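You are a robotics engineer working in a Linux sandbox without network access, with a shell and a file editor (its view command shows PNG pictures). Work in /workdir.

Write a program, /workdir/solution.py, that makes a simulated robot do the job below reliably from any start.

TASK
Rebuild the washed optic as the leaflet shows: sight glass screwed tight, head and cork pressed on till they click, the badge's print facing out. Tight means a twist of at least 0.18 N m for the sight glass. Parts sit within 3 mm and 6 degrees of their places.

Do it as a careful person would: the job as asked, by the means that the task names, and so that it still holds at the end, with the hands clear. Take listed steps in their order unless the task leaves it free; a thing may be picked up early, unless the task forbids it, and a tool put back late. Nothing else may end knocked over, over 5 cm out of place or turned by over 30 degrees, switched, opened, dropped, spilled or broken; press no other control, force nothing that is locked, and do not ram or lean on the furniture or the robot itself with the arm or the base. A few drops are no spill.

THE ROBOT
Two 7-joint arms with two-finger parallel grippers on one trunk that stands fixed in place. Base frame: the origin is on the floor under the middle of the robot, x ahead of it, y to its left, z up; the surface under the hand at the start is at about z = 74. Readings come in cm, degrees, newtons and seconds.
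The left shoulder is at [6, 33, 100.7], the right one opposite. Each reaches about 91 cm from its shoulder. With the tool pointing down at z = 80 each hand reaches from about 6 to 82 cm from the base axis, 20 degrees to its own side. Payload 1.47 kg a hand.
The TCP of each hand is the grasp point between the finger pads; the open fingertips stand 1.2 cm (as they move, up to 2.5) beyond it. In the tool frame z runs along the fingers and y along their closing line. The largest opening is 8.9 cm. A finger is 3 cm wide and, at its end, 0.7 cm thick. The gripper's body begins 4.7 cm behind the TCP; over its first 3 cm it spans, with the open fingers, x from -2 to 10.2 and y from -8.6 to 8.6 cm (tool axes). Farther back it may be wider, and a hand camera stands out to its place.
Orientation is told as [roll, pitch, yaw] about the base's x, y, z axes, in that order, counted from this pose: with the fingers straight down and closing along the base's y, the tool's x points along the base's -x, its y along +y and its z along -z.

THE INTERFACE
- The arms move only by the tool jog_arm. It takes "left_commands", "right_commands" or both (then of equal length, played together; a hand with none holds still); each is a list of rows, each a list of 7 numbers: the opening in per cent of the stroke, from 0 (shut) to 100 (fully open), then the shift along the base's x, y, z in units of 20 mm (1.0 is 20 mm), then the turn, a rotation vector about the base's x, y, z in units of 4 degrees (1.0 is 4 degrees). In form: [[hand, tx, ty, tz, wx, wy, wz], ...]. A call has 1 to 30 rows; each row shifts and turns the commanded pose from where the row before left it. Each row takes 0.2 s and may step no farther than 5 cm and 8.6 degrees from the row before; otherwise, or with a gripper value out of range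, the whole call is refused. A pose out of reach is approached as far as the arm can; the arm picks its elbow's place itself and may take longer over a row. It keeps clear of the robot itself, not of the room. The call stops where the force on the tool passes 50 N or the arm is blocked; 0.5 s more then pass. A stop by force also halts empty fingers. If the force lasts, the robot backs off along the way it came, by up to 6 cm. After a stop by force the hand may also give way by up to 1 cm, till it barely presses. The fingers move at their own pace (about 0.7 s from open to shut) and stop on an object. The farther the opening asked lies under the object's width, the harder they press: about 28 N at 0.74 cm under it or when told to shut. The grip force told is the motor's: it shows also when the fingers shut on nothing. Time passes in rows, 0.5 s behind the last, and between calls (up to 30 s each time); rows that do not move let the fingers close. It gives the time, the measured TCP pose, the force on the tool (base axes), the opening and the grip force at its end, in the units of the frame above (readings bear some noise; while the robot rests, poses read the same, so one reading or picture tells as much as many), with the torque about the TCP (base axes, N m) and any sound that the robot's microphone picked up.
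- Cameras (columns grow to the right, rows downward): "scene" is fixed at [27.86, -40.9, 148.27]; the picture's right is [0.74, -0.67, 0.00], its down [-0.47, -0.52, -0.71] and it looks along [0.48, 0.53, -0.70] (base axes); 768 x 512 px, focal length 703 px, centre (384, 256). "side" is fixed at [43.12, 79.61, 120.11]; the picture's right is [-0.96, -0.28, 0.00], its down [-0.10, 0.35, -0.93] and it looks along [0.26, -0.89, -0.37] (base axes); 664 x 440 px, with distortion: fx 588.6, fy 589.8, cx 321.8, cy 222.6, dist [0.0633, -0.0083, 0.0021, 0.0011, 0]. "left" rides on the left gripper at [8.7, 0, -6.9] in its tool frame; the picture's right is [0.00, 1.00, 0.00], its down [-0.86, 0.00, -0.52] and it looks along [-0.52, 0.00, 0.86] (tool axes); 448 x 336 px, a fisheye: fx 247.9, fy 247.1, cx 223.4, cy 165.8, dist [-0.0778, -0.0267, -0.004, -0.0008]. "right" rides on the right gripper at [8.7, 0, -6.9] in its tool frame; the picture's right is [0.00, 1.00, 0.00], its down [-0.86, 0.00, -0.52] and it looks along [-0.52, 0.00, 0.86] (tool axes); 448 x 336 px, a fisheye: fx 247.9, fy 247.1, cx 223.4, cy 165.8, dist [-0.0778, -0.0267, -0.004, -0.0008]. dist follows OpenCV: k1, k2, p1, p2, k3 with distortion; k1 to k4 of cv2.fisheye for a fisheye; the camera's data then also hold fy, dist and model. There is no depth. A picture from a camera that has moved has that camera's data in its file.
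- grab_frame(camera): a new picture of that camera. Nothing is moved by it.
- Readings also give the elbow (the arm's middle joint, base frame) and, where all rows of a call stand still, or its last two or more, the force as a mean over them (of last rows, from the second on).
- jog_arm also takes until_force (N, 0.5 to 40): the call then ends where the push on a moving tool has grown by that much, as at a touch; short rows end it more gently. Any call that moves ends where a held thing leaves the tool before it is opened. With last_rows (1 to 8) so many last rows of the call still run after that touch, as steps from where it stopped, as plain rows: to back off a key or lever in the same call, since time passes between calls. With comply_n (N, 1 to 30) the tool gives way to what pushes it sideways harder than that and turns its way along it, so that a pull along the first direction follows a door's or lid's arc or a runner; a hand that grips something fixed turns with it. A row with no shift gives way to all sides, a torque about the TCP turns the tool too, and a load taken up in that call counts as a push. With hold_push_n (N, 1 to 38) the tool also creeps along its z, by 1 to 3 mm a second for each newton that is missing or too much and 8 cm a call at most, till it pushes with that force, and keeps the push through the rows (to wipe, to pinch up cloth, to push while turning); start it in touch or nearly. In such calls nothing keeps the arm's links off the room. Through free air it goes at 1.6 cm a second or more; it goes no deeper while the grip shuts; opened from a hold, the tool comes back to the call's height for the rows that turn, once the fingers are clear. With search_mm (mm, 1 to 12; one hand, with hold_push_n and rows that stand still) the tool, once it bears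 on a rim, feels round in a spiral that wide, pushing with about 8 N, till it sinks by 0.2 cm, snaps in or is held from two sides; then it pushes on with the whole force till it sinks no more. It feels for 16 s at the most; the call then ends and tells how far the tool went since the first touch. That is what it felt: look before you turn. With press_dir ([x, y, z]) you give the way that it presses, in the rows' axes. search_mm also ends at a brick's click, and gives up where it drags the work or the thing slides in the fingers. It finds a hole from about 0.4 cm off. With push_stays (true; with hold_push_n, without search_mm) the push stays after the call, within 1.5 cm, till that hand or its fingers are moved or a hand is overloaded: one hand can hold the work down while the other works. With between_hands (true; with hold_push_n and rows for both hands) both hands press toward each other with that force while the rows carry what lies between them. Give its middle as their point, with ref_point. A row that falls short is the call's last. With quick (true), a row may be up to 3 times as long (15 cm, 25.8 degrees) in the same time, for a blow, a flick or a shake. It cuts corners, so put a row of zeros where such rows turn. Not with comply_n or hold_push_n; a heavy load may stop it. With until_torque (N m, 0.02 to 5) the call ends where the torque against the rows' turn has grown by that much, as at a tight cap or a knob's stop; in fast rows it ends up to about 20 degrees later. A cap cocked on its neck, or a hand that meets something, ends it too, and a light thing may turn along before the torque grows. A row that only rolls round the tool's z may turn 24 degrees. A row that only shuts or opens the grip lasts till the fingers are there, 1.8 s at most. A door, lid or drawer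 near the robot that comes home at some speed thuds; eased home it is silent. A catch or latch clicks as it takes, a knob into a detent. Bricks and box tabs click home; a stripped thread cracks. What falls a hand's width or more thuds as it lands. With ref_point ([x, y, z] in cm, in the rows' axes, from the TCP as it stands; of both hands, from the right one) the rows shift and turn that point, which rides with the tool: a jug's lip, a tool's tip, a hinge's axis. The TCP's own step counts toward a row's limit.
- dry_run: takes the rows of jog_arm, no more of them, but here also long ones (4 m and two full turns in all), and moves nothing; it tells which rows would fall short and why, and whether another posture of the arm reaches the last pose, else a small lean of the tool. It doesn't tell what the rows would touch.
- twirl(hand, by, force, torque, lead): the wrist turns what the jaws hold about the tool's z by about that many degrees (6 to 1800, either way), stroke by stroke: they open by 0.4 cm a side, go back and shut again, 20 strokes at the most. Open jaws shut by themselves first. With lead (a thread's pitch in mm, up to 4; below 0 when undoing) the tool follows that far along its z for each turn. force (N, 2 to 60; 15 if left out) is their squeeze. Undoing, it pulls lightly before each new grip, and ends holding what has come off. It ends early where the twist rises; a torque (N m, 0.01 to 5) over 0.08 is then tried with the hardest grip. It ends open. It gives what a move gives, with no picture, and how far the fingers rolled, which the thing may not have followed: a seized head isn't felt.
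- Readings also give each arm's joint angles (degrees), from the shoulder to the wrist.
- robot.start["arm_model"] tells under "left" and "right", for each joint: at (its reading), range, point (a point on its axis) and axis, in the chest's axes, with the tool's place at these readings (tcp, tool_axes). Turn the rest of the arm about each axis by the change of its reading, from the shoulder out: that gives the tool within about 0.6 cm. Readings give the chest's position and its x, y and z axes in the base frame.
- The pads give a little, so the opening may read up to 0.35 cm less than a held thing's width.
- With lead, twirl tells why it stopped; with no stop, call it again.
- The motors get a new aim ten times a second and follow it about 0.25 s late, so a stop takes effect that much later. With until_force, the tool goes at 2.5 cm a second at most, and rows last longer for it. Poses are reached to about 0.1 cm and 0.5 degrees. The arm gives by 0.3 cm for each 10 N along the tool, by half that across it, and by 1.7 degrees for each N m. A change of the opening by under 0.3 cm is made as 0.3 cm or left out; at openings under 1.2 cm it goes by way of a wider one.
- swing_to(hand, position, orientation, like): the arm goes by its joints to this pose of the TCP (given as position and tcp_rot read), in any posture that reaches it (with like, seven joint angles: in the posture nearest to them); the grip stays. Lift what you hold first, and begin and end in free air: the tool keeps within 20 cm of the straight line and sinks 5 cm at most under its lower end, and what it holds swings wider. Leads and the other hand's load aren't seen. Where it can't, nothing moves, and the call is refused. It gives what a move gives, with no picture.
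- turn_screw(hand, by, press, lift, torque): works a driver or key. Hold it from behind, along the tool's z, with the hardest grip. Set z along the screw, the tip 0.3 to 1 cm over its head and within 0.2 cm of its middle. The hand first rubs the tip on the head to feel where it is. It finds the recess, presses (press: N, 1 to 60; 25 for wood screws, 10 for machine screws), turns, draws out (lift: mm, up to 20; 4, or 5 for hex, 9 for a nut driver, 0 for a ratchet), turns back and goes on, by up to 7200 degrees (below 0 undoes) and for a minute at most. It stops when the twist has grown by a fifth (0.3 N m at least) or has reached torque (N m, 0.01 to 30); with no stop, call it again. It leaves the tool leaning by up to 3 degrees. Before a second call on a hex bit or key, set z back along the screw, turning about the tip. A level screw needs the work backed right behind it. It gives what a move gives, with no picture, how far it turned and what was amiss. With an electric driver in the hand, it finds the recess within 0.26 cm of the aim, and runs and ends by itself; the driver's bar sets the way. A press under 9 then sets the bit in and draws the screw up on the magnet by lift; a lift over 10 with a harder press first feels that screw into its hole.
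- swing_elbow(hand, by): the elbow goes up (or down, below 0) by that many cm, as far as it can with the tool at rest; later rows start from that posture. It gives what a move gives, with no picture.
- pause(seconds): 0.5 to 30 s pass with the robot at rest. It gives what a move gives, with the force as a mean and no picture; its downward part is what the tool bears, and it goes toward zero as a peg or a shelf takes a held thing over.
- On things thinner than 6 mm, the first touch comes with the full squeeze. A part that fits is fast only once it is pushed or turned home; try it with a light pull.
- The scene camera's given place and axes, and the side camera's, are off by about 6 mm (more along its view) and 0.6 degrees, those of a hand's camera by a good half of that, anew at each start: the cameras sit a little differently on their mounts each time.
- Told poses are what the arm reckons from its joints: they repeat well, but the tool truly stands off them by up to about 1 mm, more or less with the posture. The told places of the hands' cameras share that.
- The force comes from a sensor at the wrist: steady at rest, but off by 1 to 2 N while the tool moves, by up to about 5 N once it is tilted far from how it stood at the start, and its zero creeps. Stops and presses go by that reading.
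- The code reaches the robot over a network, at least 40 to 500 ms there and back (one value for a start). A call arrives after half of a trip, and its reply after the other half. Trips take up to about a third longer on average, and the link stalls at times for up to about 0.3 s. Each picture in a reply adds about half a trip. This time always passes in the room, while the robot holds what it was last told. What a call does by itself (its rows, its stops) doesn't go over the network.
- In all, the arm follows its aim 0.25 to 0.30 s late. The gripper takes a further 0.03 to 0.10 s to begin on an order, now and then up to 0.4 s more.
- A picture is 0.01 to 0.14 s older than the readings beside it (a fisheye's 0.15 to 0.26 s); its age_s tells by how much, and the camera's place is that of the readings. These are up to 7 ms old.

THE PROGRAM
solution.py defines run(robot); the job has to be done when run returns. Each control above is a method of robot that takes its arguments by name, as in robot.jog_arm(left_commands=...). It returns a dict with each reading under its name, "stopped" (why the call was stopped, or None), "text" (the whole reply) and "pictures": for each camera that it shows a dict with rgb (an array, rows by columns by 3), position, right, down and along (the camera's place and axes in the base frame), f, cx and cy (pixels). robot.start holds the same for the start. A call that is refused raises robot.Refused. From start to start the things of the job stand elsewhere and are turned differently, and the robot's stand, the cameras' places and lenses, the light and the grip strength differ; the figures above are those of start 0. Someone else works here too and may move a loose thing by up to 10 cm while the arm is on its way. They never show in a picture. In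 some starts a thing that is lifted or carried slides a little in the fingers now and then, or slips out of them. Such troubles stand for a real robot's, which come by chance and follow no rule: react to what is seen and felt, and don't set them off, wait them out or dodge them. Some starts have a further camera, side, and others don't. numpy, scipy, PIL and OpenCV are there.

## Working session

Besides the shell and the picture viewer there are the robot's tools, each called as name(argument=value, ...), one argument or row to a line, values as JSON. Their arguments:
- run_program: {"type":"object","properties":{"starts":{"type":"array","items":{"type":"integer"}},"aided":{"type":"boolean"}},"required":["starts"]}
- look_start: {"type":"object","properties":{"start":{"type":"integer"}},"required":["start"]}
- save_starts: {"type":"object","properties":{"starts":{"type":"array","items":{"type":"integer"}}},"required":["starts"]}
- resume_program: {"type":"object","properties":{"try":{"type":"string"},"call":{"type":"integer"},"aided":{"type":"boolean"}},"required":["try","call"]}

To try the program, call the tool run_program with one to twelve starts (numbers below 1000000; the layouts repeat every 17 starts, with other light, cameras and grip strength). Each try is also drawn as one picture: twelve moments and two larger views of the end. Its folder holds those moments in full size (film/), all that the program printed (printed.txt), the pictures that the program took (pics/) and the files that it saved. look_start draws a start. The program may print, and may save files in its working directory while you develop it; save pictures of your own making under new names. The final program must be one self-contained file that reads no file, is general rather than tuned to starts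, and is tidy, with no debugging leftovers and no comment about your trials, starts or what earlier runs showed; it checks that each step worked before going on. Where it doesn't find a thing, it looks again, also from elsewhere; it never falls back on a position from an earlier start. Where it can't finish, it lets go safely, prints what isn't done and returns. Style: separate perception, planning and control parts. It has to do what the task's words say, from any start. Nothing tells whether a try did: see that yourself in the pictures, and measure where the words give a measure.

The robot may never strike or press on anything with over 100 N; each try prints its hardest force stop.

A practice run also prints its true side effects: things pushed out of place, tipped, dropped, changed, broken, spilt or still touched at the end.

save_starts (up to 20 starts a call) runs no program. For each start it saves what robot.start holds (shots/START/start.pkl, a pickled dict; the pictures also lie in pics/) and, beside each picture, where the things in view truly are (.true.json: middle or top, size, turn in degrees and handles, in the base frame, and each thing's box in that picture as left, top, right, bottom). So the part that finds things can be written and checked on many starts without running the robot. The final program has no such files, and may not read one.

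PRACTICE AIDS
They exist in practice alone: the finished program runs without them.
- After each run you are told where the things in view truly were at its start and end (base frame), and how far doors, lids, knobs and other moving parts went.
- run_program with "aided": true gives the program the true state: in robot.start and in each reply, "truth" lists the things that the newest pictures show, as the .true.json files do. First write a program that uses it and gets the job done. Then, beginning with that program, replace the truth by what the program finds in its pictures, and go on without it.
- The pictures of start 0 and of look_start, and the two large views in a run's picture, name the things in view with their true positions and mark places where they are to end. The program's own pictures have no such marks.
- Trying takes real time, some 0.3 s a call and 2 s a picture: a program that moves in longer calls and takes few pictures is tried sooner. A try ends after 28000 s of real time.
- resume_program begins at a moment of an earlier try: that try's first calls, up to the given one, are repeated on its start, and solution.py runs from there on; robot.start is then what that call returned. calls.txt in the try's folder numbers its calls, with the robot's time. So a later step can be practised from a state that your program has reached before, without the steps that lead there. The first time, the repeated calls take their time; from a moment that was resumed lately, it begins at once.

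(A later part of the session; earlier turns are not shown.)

View /workdir/v/a.png

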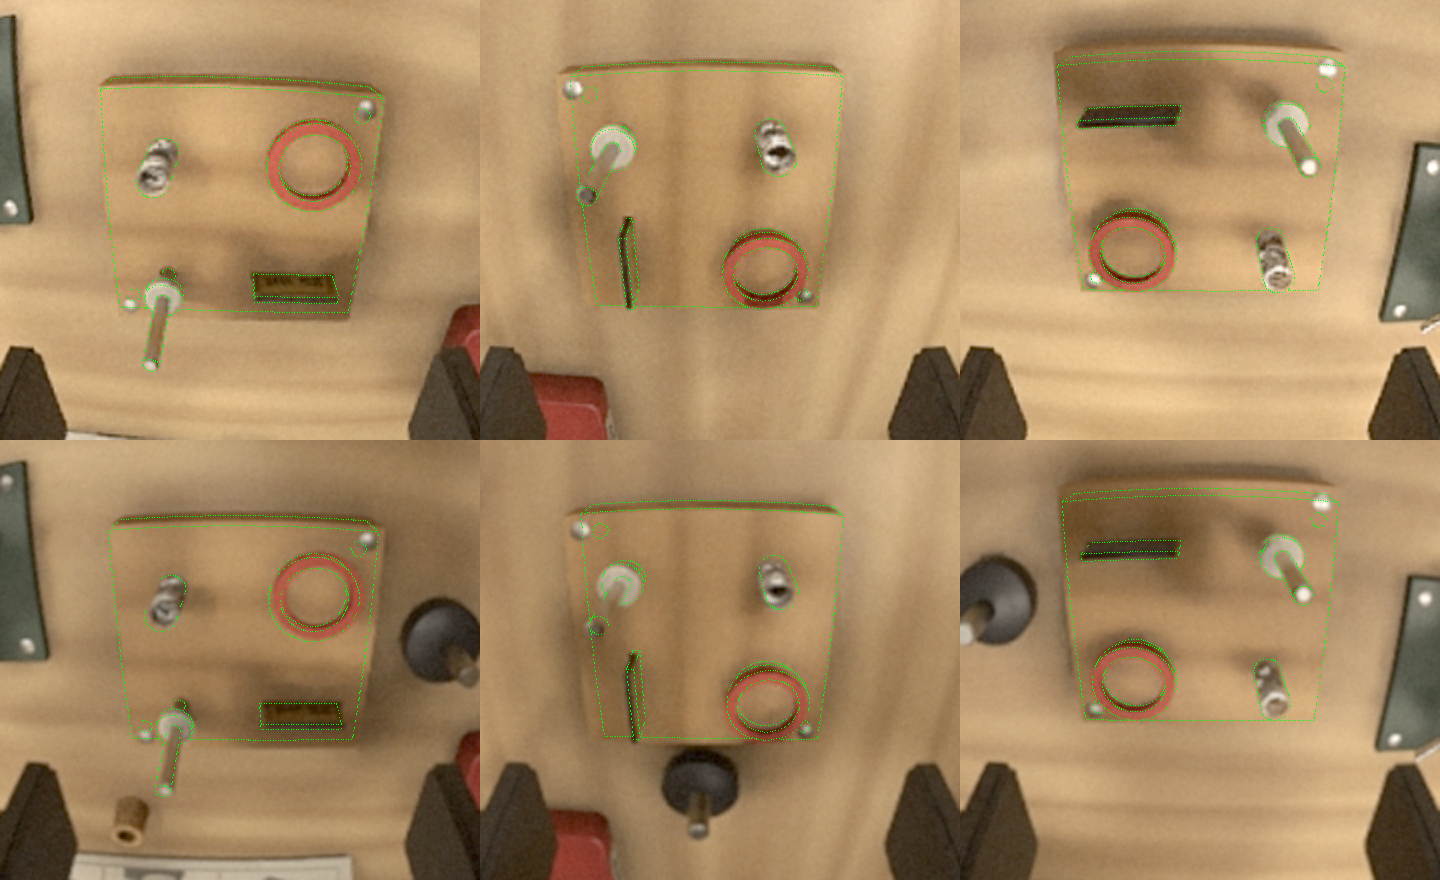

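```bash
cd /workdir; ls; ls runs; wc -l src/*.py; cat src/a_head.py src/b_solids.py src/b_shapes.py
```

```text
dev.py
ex.py
ex_full.py
exlib.py
fit1.py
geo.py
pics
runs
shots
show.py
solution.py
spy.py
src
start0
t1.py
tools.py
v
002_start0
003_start0
004_start0
005_start0
006_start0
006_start10
006_start3
006_start4
007_start5
008_start5
009_start15
009_start5
009_start6
009_start7
010_start0
010_start15
011_start1
012_start1
013_start0
014_start1
014_start17
014_start2
014_start3
014_start4
014_start6
015_start4
016_start2
016_start3
016_start4
016_start7
016_start8
016_start9
017_start3
   50 src/a_head.py
   69 src/b_shapes.py
  114 src/b_solids.py
  222 src/c_view.py
  113 src/d_plan.py
   88 src/e_control.py
  656 total
"""Rebuild the spirit optic on its stand as the leaflet shows.

The file has four parts: the shapes of the things, perception (pictures to
places), planning (places to poses) and control (poses to moves), and then the
job, which takes the leaflet's steps in their order and checks each of them.
Lengths are in cm, angles in degrees and forces in newtons, in the base frame.
"""
from dataclasses import dataclass, field, replace
from itertools import product

import cv2
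import numpy as np
from scipy import ndimage
from scipy.optimize import least_squares
from scipy.spatial.transform import Rotation

UP = np.array([0.0, 0.0, 1.0])


class Trouble(Exception):
    """A step cannot be carried on as it was planned."""


def heading(degrees):
    """The level unit vector that points this way."""
    return np.array([np.cos(np.radians(degrees)), np.sin(np.radians(degrees)), 0.0])


def bearing(vector):
    return np.degrees(np.arctan2(vector[1], vector[0]))


def turned(rotation_vector):
    return Rotation.from_rotvec(rotation_vector, degrees=True).as_matrix()


def at_height(point, z):
    return np.array([point[0], point[1], z])


def level_distance(a, b):
    return float(np.hypot(a[0] - b[0], a[1] - b[1]))


def tilt_of(axis):
    """The level rotation vector that takes the vertical to this upward axis."""
    across = np.cross(UP, axis)
    size = np.linalg.norm(across)
    return across / max(size, 1e-9) * np.degrees(np.arctan2(size, axis[2]))


# --------------------------------------------------------------------------
# Shapes
# --------------------------------------------------------------------------

@dataclass(frozen=True)
class Cone:
    """An upright cylinder or cut cone, with a bore if one is given."""
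    radii: tuple
    heights: tuple
    side: str
    top: str
    bore: float = 0.0
    at: tuple = (0.0, 0.0)
    inside: str = "hole"

    @property
    def bounds(self):
        reach = max(self.radii)
        return (np.array([self.at[0] - reach, self.at[1] - reach, self.heights[0]]),
                np.array([self.at[0] + reach, self.at[1] + reach, self.heights[1]]))

    def hits(self, origin, rays):
        """For each face: how far the rays go to it, which of them meet it, and its paint."""
        x, y, z = origin - [*self.at, 0.0]
        u, v, w = rays.T
        low, high = self.heights
        slope = (self.radii[1] - self.radii[0]) / (high - low)
        walls = [(self.radii[0] + slope * (z - low), slope, -1.0, self.side)]
        if self.bore:
            walls.append((self.bore, 0.0, 1.0, self.inside))
        for radius, slope, sign, paint in walls:
            a = u * u + v * v - (slope * w) ** 2
            b = x * u + y * v - radius * slope * w
            far = (sign * np.sqrt(b * b - a * (x * x + y * y - radius * radius)) - b) / a
            yield far, (z + far * w > low) & (z + far * w < high), paint
        for radius, height in zip(self.radii, self.heights):
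            far = (height - z) / w
            out = np.hypot(x + far * u, y + far * v)
            yield far, (out < radius) & (out >= self.bore), self.top


@dataclass(frozen=True)
class Box:
    x: tuple
    y: tuple
    heights: tuple
    side: str
    top: str

    @property
    def bounds(self):
        return np.sort([self.x, self.y, self.heights]).T

    def hits(self, origin, rays):
        first, second = ((corner - origin)[:, None] / rays.T for corner in self.bounds)
        enter = np.minimum(first, second)
        far = enter.max(axis=0)
        met = far < np.maximum(first, second).min(axis=0)
        yield far, met & (enter[2] < far), self.side
        yield far, met & (enter[2] == far), self.top


def rod(radius, low, high, side, top=None, **more):
    return Cone((radius, radius), (low, high), side, top or side, **more)


@dataclass(frozen=True)
class Body:
    """A shape (a tuple of solids) at a place."""
    shape: tuple
    position: np.ndarray
    matrix: np.ndarray = field(default_factory=lambda: np.eye(3))

    @property
    def axis(self):
        return self.matrix[:, 2]

    @property
    def yaw(self):
        return bearing(self.matrix[:, 0])

    @property
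    def lean(self):
        return np.linalg.norm(tilt_of(self.axis))

    def to_base(self, points):
        return self.position + np.asarray(points) @ self.matrix.T

    def to_own(self, points):
        return (np.asarray(points) - self.position) @ self.matrix

    def moved(self, shift=(0.0, 0.0, 0.0), turn=(0.0, 0.0, 0.0)):
        return Body(self.shape, self.position + shift, turned(turn) @ self.matrix)

    def corners(self):
        return self.to_base([corner for solid in self.shape
                             for corner in product(*zip(*solid.bounds))])

    def cast(self, origin, rays):
        """How far each ray goes to this body (inf for a miss) and the paint that it meets."""
        origin, rays = self.to_own(origin), rays @ self.matrix
        depth, paints = np.full(len(rays), np.inf), np.zeros(len(rays), int)
        for solid in self.shape:
            low, high = solid.bounds
            middle = (low + high) / 2 - origin
            limit = middle @ middle - np.sum((high - low) ** 2) / 4
            near = np.flatnonzero(rays @ middle > (np.sqrt(limit) if limit > 0 else -np.inf))
            with np.errstate(invalid="ignore", divide="ignore"):
                for far, met, paint in solid.hits(origin, rays[near]):
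                    met &= (far > 0) & (far < depth[near])
                    depth[near[met]], paints[near[met]] = far[met], PAINT_NUMBER[paint]
        return depth, paints


# Colours as shares of the red, green and blue of the bare bar top.
PAINTS = {
    "bar": (1.0, 1.0, 1.0),
    "board": (1.0, 0.95, 0.9), "board side": (0.6, 0.52, 0.42),
    "green": (0.35, 0.47, 0.59), "green side": (0.16, 0.2, 0.17),
    "grey": (0.33, 0.4, 0.56), "grey side": (0.25, 0.24, 0.22), "hole": (0.05, 0.05, 0.05),
    "steel": (1.0, 1.25, 1.75), "steel side": (0.65, 0.65, 0.7), "coil": (0.55, 0.6, 0.72),
    "white": (1.0, 1.15, 1.5), "white side": (0.8, 0.85, 0.95),
    "red": (0.9, 0.45, 0.55), "red side": (0.6, 0.25, 0.25),
    "cork": (0.95, 0.9, 0.8), "cork side": (0.72, 0.62, 0.5), "bore": (0.35, 0.28, 0.22),
    "print": (0.7, 0.68, 0.4), "finger": (0.2, 0.2, 0.22),
}
PAINT_NUMBER = {name: number for number, name in enumerate(PAINTS)}
COLOURS = np.array(list(PAINTS.values()), np.float32)

# The stand, about the axis of its cup, with the badge's slot towards -x.
RIM, FLOOR, SLOT_X, SLOT_TOP, SLOT_FLOOR = 8.5, 7.5, -4.62, 7.2, 6.0
STAND = (
    Box((-4.0, 6.5), (-5.0, 5.0), (0.0, 0.65), "green side", "green"),
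    *(rod(0.33, 0.65, 0.8, "steel", at=at) for at in product((-3.05, 5.5), (-4.02, 4.02))),
    Box((4.3, 5.4), (-1.0, 1.0), (0.65, 7.0), "green side", "green"),
    Box((2.2, 4.3), (-1.0, 1.0), (6.0, 7.0), "green side", "green"),
    rod(2.4, 6.0, FLOOR, "grey side", "grey", bore=0.43),
    rod(0.6, 6.0, 6.2, "hole"),
    rod(2.4, FLOOR, RIM, "grey side", "grey", bore=1.91),
    Box((-4.05, -2.2), (-0.56, 0.56), (5.6, 6.1), "grey side", "grey"),
    Box((-5.2, -4.05), (-2.25, 2.25), (5.6, SLOT_TOP), "grey side", "grey"),
    Box((SLOT_X - 0.21, SLOT_X + 0.21), (-1.9, 1.9), (SLOT_TOP, SLOT_TOP + 0.01), "hole", "hole"),
)

# The tray, about the post that the ring lies on.
TRAY_TOP, POST_TOP, POST_RADIUS = 2.2, 3.0, 1.55
TRAY = (
    Box((-2.7, 7.8), (-8.3, 2.7), (0.0, TRAY_TOP), "board side", "board"),
    rod(POST_RADIUS, TRAY_TOP, POST_TOP, "board side", "board"),
    *(rod(0.3, TRAY_TOP, TRAY_TOP + 0.15, "steel", at=at) for at in ((-1.9, 1.9), (7.0, -7.5))),
)

# The parts, each about the middle of its foot. The badge's print faces -x.
RING = (rod(1.8, 0.0, 0.5, "red side", "red", bore=1.35, inside="red side"),)
SPINDLE = (rod(0.3, 0.0, 7.6, "steel side", "steel"), rod(0.8, 3.2, 3.7, "white side", "white"))
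SPRING = (rod(0.6, 0.0, 3.0, "coil"),)
GLASS = (rod(1.8, 0.0, 0.6, "grey side", bore=1.5, inside="grey side"),
         rod(2.05, 0.6, 1.2, "grey side", "grey", bore=1.5, inside="grey side"))
HEAD = (rod(2.2, 0.0, 1.1, "grey side", "grey"), Cone((2.2, 0.6), (1.1, 1.7), "grey", "grey"),
        rod(0.58, 1.7, 4.4, "steel side", "steel"))
CORK = (Cone((1.1, 0.95), (0.0, 2.4), "cork side", "cork", bore=0.58, inside="bore"),)
BADGE = (Box((-0.15, -0.14), (-1.8, 1.8), (0.0, 3.4), "print", "grey"),
         Box((-0.14, 0.15), (-1.8, 1.8), (0.0, 3.4), "grey side", "grey"))

STROKE = 8.9


def fingertip(width):
    """How far the fingertips stand beyond the TCP at this opening."""
    return float(np.interp(width, (0.0, 2.0, 4.0, 6.0, 7.5, STROKE), (2.46, 2.52, 2.42, 2.12, 1.75, 1.23)))


def gripper(width):
    """The fingers, their links, the gripper's body and its camera, in the tool frame."""
    tip, half = fingertip(width), width / 2
    fingers = ((1.5, 0.0, 0.7, 0.0, 2.3), (1.6, 0.1, 1.6, 2.3, 4.2), (1.8, 0.1, 3.7, 4.2, 7.2))
    return (*(Box((-wide, wide), (sign * (half + inner), sign * (half + outer)),
                  (tip - back, tip - front), "finger", "finger")
              for wide, inner, outer, front, back in fingers for sign in (-1, 1)),
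            Box((-2.0, 2.0), (-max(6.0, half + 4.2), max(6.0, half + 4.2)), (-7.7, -4.7), "finger", "finger"),
            Box((-4.0, 4.0), (-6.0, 6.0), (-22.0, -7.7), "finger", "finger"))
```

```bash
cd /workdir; cat src/c_view.py src/d_plan.py src/e_control.py
```

```text
# --------------------------------------------------------------------------
# Perception
# --------------------------------------------------------------------------

BLUR = 1.1  # of the hand cameras, in pixels


def smooth(image, sigma):
    return cv2.GaussianBlur(image, (0, 0), sigma, borderType=cv2.BORDER_REPLICATE)


def tones_of(colours):
    """Colours on a scale on which a shadow shifts all of them alike."""
    return np.log(colours + np.float32(0.1))


class Lens:
    """A hand's fisheye camera, and how far it sits off its told place (cm and degrees)."""

    def __init__(self, picture):
        self.focal = np.array([picture["f"], picture["fy"]])
        self.centre = np.array([picture["cx"], picture["cy"]])
        self.terms = np.append(np.asarray(picture["dist"])[::-1], 1.0)
        self.mount = np.zeros(6)
        height, width = picture["rgb"].shape[:2]
        pixels = np.stack(np.meshgrid(np.arange(width), np.arange(height)), axis=-1)
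        jitter = np.random.default_rng(0).uniform(0.0, 0.5, pixels.shape)
        self.rays = self.rays_of(pixels)
        self.samples = np.stack([self.rays_of(pixels + jitter - 0.5), self.rays_of(pixels + jitter)], axis=2)
        self.lit = self.rays[..., 2] > np.cos(np.radians(54.0))

    def bent(self, angle):
        return angle * np.polyval(self.terms, angle * angle)

    def rays_of(self, pixels):
        flat = (pixels - self.centre) / self.focal
        radius = np.maximum(np.linalg.norm(flat, axis=-1, keepdims=True), 1e-9)
        angles = np.linspace(0.0, 1.25, 500)
        angle = np.interp(radius, self.bent(angles), angles)
        return np.concatenate([flat / radius * np.sin(angle), np.cos(angle)], axis=-1)

    def pixels_of(self, points):
        radius = np.maximum(np.linalg.norm(points[..., :2], axis=-1, keepdims=True), 1e-9)
        angle = np.minimum(np.arctan2(radius, points[..., 2:]), 1.25)
        return self.centre + self.focal * points[..., :2] / radius * self.bent(angle)


class View:
    """A picture of a hand camera, in colours relative to the bar top."""

    def __init__(self, picture, lens, pose, width):
        self.lens, self.pose = lens, pose
        self.told_place = np.array(picture["position"], float)
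        self.told_axes = np.array([picture["right"], picture["down"], picture["along"]]).T
        self.hand = Body(gripper(width), pose.position, pose.matrix)
        place, axes = self.frame()
        coarse = lens.rays[::2, ::2]
        hidden = np.isfinite(self.hand.cast(place, coarse.reshape(-1, 3) @ axes.T)[0])
        hidden = cv2.resize(hidden.reshape(coarse.shape[:2]).astype(np.uint8), lens.lit.shape[::-1])
        hidden[-34:] = 1
        self.open = lens.lit & (hidden == 0)
        self.clear = ndimage.binary_erosion(self.open, iterations=8)
        rgb = np.asarray(picture["rgb"], np.float32)
        warmth = rgb[..., 0] + rgb[..., 1] - 2 * rgb[..., 2]
        wood = self.clear & (warmth > np.median(warmth[self.clear]))
        self.image = rgb / np.median(rgb[wood], axis=0)
        self.tones = tones_of(self.image)

    def frame(self, mount=None):
        mount = self.lens.mount if mount is None else mount
        return self.told_place + self.told_axes @ mount[:3], self.told_axes @ turned(mount[3:])

    def project(self, points, mount=None):
        place, axes = self.frame(mount)
        return self.lens.pixels_of((points - place) @ axes)

    def shows(self, points):
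        column, row = np.moveaxis(np.rint(self.project(points)).astype(int), -1, 0)
        return self.clear[np.clip(row, 0, self.clear.shape[0] - 1), np.clip(column, 0, self.clear.shape[1] - 1)]


class Sketch:
    """What a body would look like in a view, within a window of the picture around it."""

    def __init__(self, view, body, hiders=(), ground="bar", mount=None):
        self.view = view
        place, axes = view.frame(mount)
        outline = view.project(body.corners(), mount)
        size = view.open.shape[::-1]
        left, top = np.clip(outline.min(axis=0).astype(int) - 7, 0, np.subtract(size, 2))
        right, bottom = np.clip(outline.max(axis=0).astype(int) + 8, [left + 2, top + 2], size)
        self.window = np.s_[top:bottom, left:right]
        samples = view.lens.samples[self.window]
        depth, paints = body.cast(place, samples.reshape(-1, 3) @ axes.T)
        paints = np.where(np.isfinite(depth), paints, -1).reshape(samples.shape[:3])
        used = np.unique(paints)
        self.cover = np.stack([(paints == paint).mean(axis=2, dtype=np.float32) for paint in used])
        self.colours = COLOURS[np.where(used < 0, PAINT_NUMBER[ground], used)]
        depth = np.minimum(depth, 1e3).reshape(paints.shape).min(axis=2).astype(np.float32)
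        self.near = cv2.erode(depth, cv2.getStructuringElement(cv2.MORPH_ELLIPSE, (9, 9))) < 1e3
        depth = np.minimum(cv2.erode(depth, np.ones((5, 5))), np.where(
            depth < 1e3, depth, cv2.erode(depth, np.ones((9, 9)))))
        rays = view.lens.rays[self.window] @ axes.T
        self.points = body.to_own(place + rays * depth[..., None])
        self.valid = view.open[self.window].copy()
        for hider in hiders:
            self.valid[self.near] &= hider.cast(place, rays[self.near])[0] > depth[self.near]
        self.valid = ndimage.binary_erosion(self.valid, border_value=1)

    def template(self):
        return tones_of(smooth(np.einsum("khw,kc->hwc", self.cover, self.colours), BLUR))

    def likeness(self):
        """How well the picture shows this body here: 1 at best, about 0 for anything else."""
        used = self.near & self.valid
        if used.sum() < max(20, 0.3 * self.near.sum()):
            return np.nan
        drawn, seen = (tones[used] - tones[used].mean()
                       for tones in (self.template(), self.view.tones[self.window]))
        return float(2 * np.sum(drawn * seen) / (np.sum(drawn ** 2) + np.sum(seen ** 2)))

    def likeness_map(self, reach):
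        """The likeness for every shift of the body by up to this many pixels."""
        rows, columns = self.window
        around = np.s_[rows.start:rows.stop + 2 * reach, columns.start:columns.stop + 2 * reach]
        seen = np.pad(self.view.tones, ((reach, reach), (reach, reach), (0, 0)), mode="edge")[around]
        used = np.repeat((self.near & self.valid)[..., None], 3, axis=2).astype(np.float32)
        drawn = self.template()
        drawn = (drawn - np.sum(drawn * used) / used.sum()) * used
        total = lambda image, kernel: cv2.matchTemplate(image, kernel, cv2.TM_CCORR)
        spread = total(seen * seen, used) - total(seen, used) ** 2 / used.sum()
        return 2 * total(seen, drawn) / (spread + np.sum(drawn ** 2) + 1e-6)

    def misfit(self, blur):
        """Near the body: its points, the drawing's gradient and what the picture has more."""
        image = self.view.image[self.window]
        image = smooth(image, blur) if blur else image
        cover = np.stack([smooth(layer, np.hypot(BLUR, blur)) for layer in self.cover])[..., None]
        colours = self.colours[:, None, None, :] * np.ones_like(cover)
        valid = self.valid[..., None].astype(np.float32)
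        for width in (41, 17, 11, 11):
            rest = np.concatenate([image - np.sum(cover * colours, axis=0), np.ones_like(valid)], axis=2)
            for share, colour in zip(cover, colours):
                local = cv2.blur(cv2.blur(rest * share * valid, (width, width)), (5, 5))
                colour += local[..., :3] / (local[..., 3:] + 0.01)
        drawn = np.sum(cover * colours, axis=0)
        gradient = np.stack([np.sum(np.gradient(cover, axis=axis) * colours, axis=0) for axis in (2, 1)], axis=-1)
        scale = 1.0 / (0.2 + drawn.mean(axis=2, keepdims=True).clip(0.0))
        used = self.near & self.valid
        return self.points[used], (gradient * scale[..., None])[used], ((image - drawn) * scale)[used]


def refine(views, build, spread, hiders=(), ground="bar", blurs=(2.5, 1.2, 0.0)):
    """Find the values, near zero by about spread, for which build(values) fits the views best.

    build gives the body and the camera's mount, or None for the mount as it is known.
    """
    spread = np.asarray(spread, float)
    values = np.zeros(len(spread))
    for blur in blurs:
        for _ in range(5):
            normal, pull = np.diag(spread ** -2), -values * spread ** -2
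            body, mount = build(values)
            nudged = [build(values + nudge) for nudge in np.diag(0.01 * spread)]
            flows = []
            for view in views:
                sketch = Sketch(view, body, hiders, ground, mount)
                if not np.any(sketch.near & sketch.valid):
                    continue
                points, gradient, rest = sketch.misfit(blur)
                pixels = view.project(body.to_base(points), mount)
                flow = np.stack([view.project(other.to_base(points), its_mount) - pixels
                                 for other, its_mount in nudged], axis=-1) / (0.01 * spread)
                slopes = -gradient @ flow
                weights = 12.0 / (1.0 + np.mean(rest ** 2, axis=1) / 0.12 ** 2)
                normal += np.einsum("p,pck,pcl->kl", weights, slopes, slopes, optimize=True)
                pull += np.einsum("p,pck,pc->k", weights, slopes, rest, optimize=True)
                flows.append(flow)
            step = 1.3 * np.linalg.solve(normal, pull)
            travel = max([np.sqrt(np.mean((flow @ step) ** 2)) for flow in flows], default=0.0)
            values = values + step * min(1.0, (1.0 + blur) / max(travel, 1e-9))
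            if travel < 0.04 + 0.1 * blur:
                break
    return values


def likeness(views, body, hiders=(), ground="bar"):
    """The body's mean likeness in the views that show it, or 0."""
    scores = np.array([Sketch(view, body, hiders, ground).likeness() for view in views])
    return float(np.nanmean(scores)) if np.isfinite(scores).any() else 0.0


def scan(views, body, half, hiders=(), ground="bar", tile=6.0):
    """The best level shifts of a body, by up to half in x and y, as (likeness, body), best first."""
    cell = 0.15
    count = int(round(min(tile, 2 * min(half)) / cell))
    tiles = np.ceil(2 * np.asarray(half) / cell / count - 0.01).astype(int)
    shifts = np.stack(np.meshgrid(*((np.arange(n * count) - (n * count - 1) / 2) * cell for n in tiles),
                                  [0.0], indexing="ij"), axis=-1)[:, :, 0]
    middle = body.corners().mean(axis=0)
    scores = np.full((len(views), *shifts.shape[:2]), np.nan, np.float32)
    for view, score in zip(views, scores):
        shown = view.shows(middle + shifts)
        for i, j in product(*map(range, tiles)):
            part = np.s_[i * count:(i + 1) * count, j * count:(j + 1) * count]
            if shown[part].mean() < 0.1:
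                continue
            options = shifts[part][shown[part]]
            anchor = options[np.argmin(np.linalg.norm(options - options.mean(axis=0), axis=1))]
            sketch = Sketch(view, body.moved(anchor), hiders, ground)
            if np.isnan(sketch.likeness()):
                continue
            flow = view.project(middle + options) - view.project(middle + anchor)
            reach = int(np.abs(flow).max()) + 2
            score[part][shown[part]] = ndimage.map_coordinates(
                sketch.likeness_map(reach), flow.T[::-1] + reach, order=1)
    mean = np.nansum(scores, axis=0) / (np.isfinite(scores).sum(axis=0) + 0.25 * (len(views) > 1) + 1e-6)
    peaks = np.argwhere((mean == ndimage.maximum_filter(mean, size=11)) & (mean > 0.05))
    found = [(float(mean[i, j]), body.moved(shifts[i, j])) for i, j in peaks]
    return sorted(found, key=lambda pair: -pair[0])


# --------------------------------------------------------------------------
# Planning
# --------------------------------------------------------------------------

TIP = 2.44  # how far the fingertips stand beyond the TCP, unless the hand is wide open
ELBOW_UP = (-20.0, -20.0, -15.0, 120.0, -10.0, 85.0, -150.0)


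@dataclass(frozen=True)
class Pose:
    """A pose of the TCP: fingers down, turned by yaw, then leant by a level rotation vector."""
    position: np.ndarray
    yaw: float = 0.0
    tilt: np.ndarray = field(default_factory=lambda: np.zeros(3))

    @property
    def matrix(self):
        return turned(self.tilt) @ turned(self.yaw * UP) @ np.diag([-1.0, 1.0, -1.0])

    def at(self, position):
        return replace(self, position=np.array(position, float))

    def raised(self, by):
        return self.at(self.position + by * UP)

    def to_base(self, points):
        return self.position + np.asarray(points) @ self.matrix.T

    def to_tool(self, points):
        return (np.asarray(points) - self.position) @ self.matrix

    def angle_to(self, other):
        return np.hypot(self.yaw - other.yaw, np.linalg.norm(self.tilt - other.tilt))

    def towards(self, other, share):
        mix = lambda a, b: a + share * (b - a)
        return Pose(mix(self.position, other.position), mix(self.yaw, other.yaw),
                    mix(self.tilt, other.tilt))


def leaning(direction, degrees):
    """The tilt that points the fingers this much towards a level direction."""
    return degrees * np.cross(heading(direction), UP)


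def straight_steps(start, goal, step):
    """Equal steps of (shift, turn). A turn too small for the arm to make is left out."""
    angle = start.angle_to(goal)
    if angle < 0.6:
        goal = start.at(goal.position)
    count = int(max(1, np.ceil(np.linalg.norm(goal.position - start.position) / step),
                    np.ceil(angle / 7.0)))
    poses = [start.towards(goal, k / count) for k in range(count + 1)]
    return [(b.position - a.position,
             Rotation.from_matrix(b.matrix @ a.matrix.T).as_rotvec(degrees=True))
            for a, b in zip(poses, poses[1:])]


class Reach:
    """What one arm reaches with its elbow up, worked out from the robot's arm model."""

    def __init__(self, start, side):
        model = start["arm_model"][side]
        points = np.array(model["point"])
        shoulder, elbow, wrist = points[1], points[3], points[5]
        hand = np.array(model["tcp"]) - wrist
        self.sign = 1.0 if side == "left" else -1.0
        self.shoulder = np.array(start["chest position"]) + shoulder @ np.array(start["chest axes"])
        self.length = np.linalg.norm(elbow - shoulder) + np.linalg.norm(wrist - elbow)
        self.hand_length = abs(hand @ model["axis"][6])
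        self.hand_offset = np.sqrt(hand @ hand - self.hand_length ** 2)

    def spare(self, pose):
        """How much farther the arm could stretch at this pose."""
        axis = pose.matrix[:, 2]
        span = pose.position - self.hand_length * axis - self.shoulder
        across = np.linalg.norm(np.cross(span, axis))
        return self.length - np.hypot(span @ axis, across - self.hand_offset)

    def outward(self, position):
        return bearing(position - self.shoulder)

    def unwound(self, position, yaw):
        """This yaw, counted within the one full turn that the wrist can make here."""
        outward = self.outward(position)
        return outward + self.sign * ((self.sign * (yaw - outward) + 3.0) % 360.0 - 3.0)

    def yaw(self, position, roll):
        """The yaw at which the wrist is rolled this far from its stop."""
        return self.outward(position) + self.sign * roll

    def within_reach(self, pose, spare=1.2):
        """This pose, leant outwards as much as it takes to reach it."""
        for lean in range(0, 60, 2):
            leant = replace(pose, tilt=pose.tilt + leaning(self.outward(pose.position), lean))
            if self.spare(leant) >= spare:
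                return leant
        raise Trouble(f"{np.round(pose.position, 1)} is out of reach")

    def parking(self):
        return Pose(self.shoulder + [20.0, 20.0 * self.sign, 7.0], 65.0 * self.sign)

    def route(self, start, goal, height):
        """The corners of a way from start to goal that crosses over at this height or higher."""
        corners = []
        if level_distance(start.position, goal.position) < 0.5 and start.angle_to(goal) < 3.0:
            return corners
        for end in (start, goal):
            if end.position[2] < height - 0.3:
                corners.append(self.within_reach(end.at(at_height(end.position, height))))
        return corners


# --------------------------------------------------------------------------
# Control
# --------------------------------------------------------------------------

class Arm:
    """One arm with its gripper. Every move starts from the measured pose."""

    def __init__(self, robot, side):
        self.robot, self.side = robot, side
        self.reach = Reach(robot.start, side)
        self.opening = STROKE
        self.read(robot.start)

    def read(self, reply):
        value = lambda name: np.array(reply[f"{self.side}_{name}"], float)
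        matrix = Rotation.from_euler("xyz", value("tcp_rot"), degrees=True).as_matrix()
        tilt = tilt_of(matrix[:, 2])
        position = value("position")
        yaw = self.reach.unwound(position, bearing((turned(-tilt) @ matrix)[:, 0]))
        self.pose = Pose(position, yaw, tilt)
        self.force, self.torque = value("force"), value("wrist_torque")
        self.width = float(value("width"))
        self.stopped = reply["stopped"]
        self.clicked = any(line.startswith("heard") and ("snap" in line or "click" in line)
                           for line in reply["text"].splitlines())
        return reply

    @property
    def position(self):
        return self.pose.position

    def jog(self, steps, **options):
        """Run steps of (shift, turn) in one call."""
        hand = 100.0 * min(self.opening, STROKE) / STROKE
        rows = [[hand, *map(float, np.divide(shift, 2.0)), *map(float, np.divide(turn, 4.0))]
                for shift, turn in steps]
        return self.read(self.robot.jog_arm(**{f"{self.side}_commands": rows}, **options))

    def shift(self, vector, step=1.0, **options):
        """Go straight by this vector, in rows of at most this length."""
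        count = int(np.clip(np.ceil(np.linalg.norm(vector) / step), 1, 30))
        return self.jog([(np.divide(vector, count), np.zeros(3))] * count, **options)

    def feel(self, vector, step=0.15, force=2.5):
        """Go by this vector until the tool meets something; tell whether it did."""
        calls = int(np.ceil(np.linalg.norm(vector) / step / 30))
        for _ in range(calls):
            self.shift(np.divide(vector, calls), step, until_force=force)
            if self.stopped:
                return True
        return False

    def move(self, goal, step=3.0, tolerance=0.25):
        """Go straight to this pose through free air, and make sure of getting there."""
        for _ in range(4):
            steps = straight_steps(self.pose, goal, step)
            for first in range(0, len(steps), 30):
                self.jog(steps[first:first + 30])
                if self.stopped:
                    break
            if self.stopped and "left the tool" not in self.stopped:
                raise Trouble(f"the {self.side} arm was stopped: {self.stopped}")
            if (np.linalg.norm(self.position - goal.position) < tolerance
                    and self.pose.angle_to(goal) < 1.0):
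                return
        raise Trouble(f"the {self.side} arm falls short of {np.round(goal.position, 1)}")

    def grip(self, opening):
        self.opening = opening
        self.jog([(np.zeros(3), np.zeros(3))])
        return self.width

    def rest(self):
        self.read(self.robot.pause(seconds=0.5))

    def unfold(self):
        """Swing to the parking place, elbow up, from where the whole bar is in reach."""
        park = self.reach.parking()
        self.read(self.robot.swing_to(hand=self.side, position=park.position.tolist(),
                                      orientation=[0.0, 0.0, park.yaw], like=list(ELBOW_UP)))

    def travel(self, goal, height):
        """Go up to this height, across, and down to the goal."""
        for pose in self.reach.route(self.pose, goal, height):
            self.move(pose, tolerance=0.6)
        self.move(goal)
```

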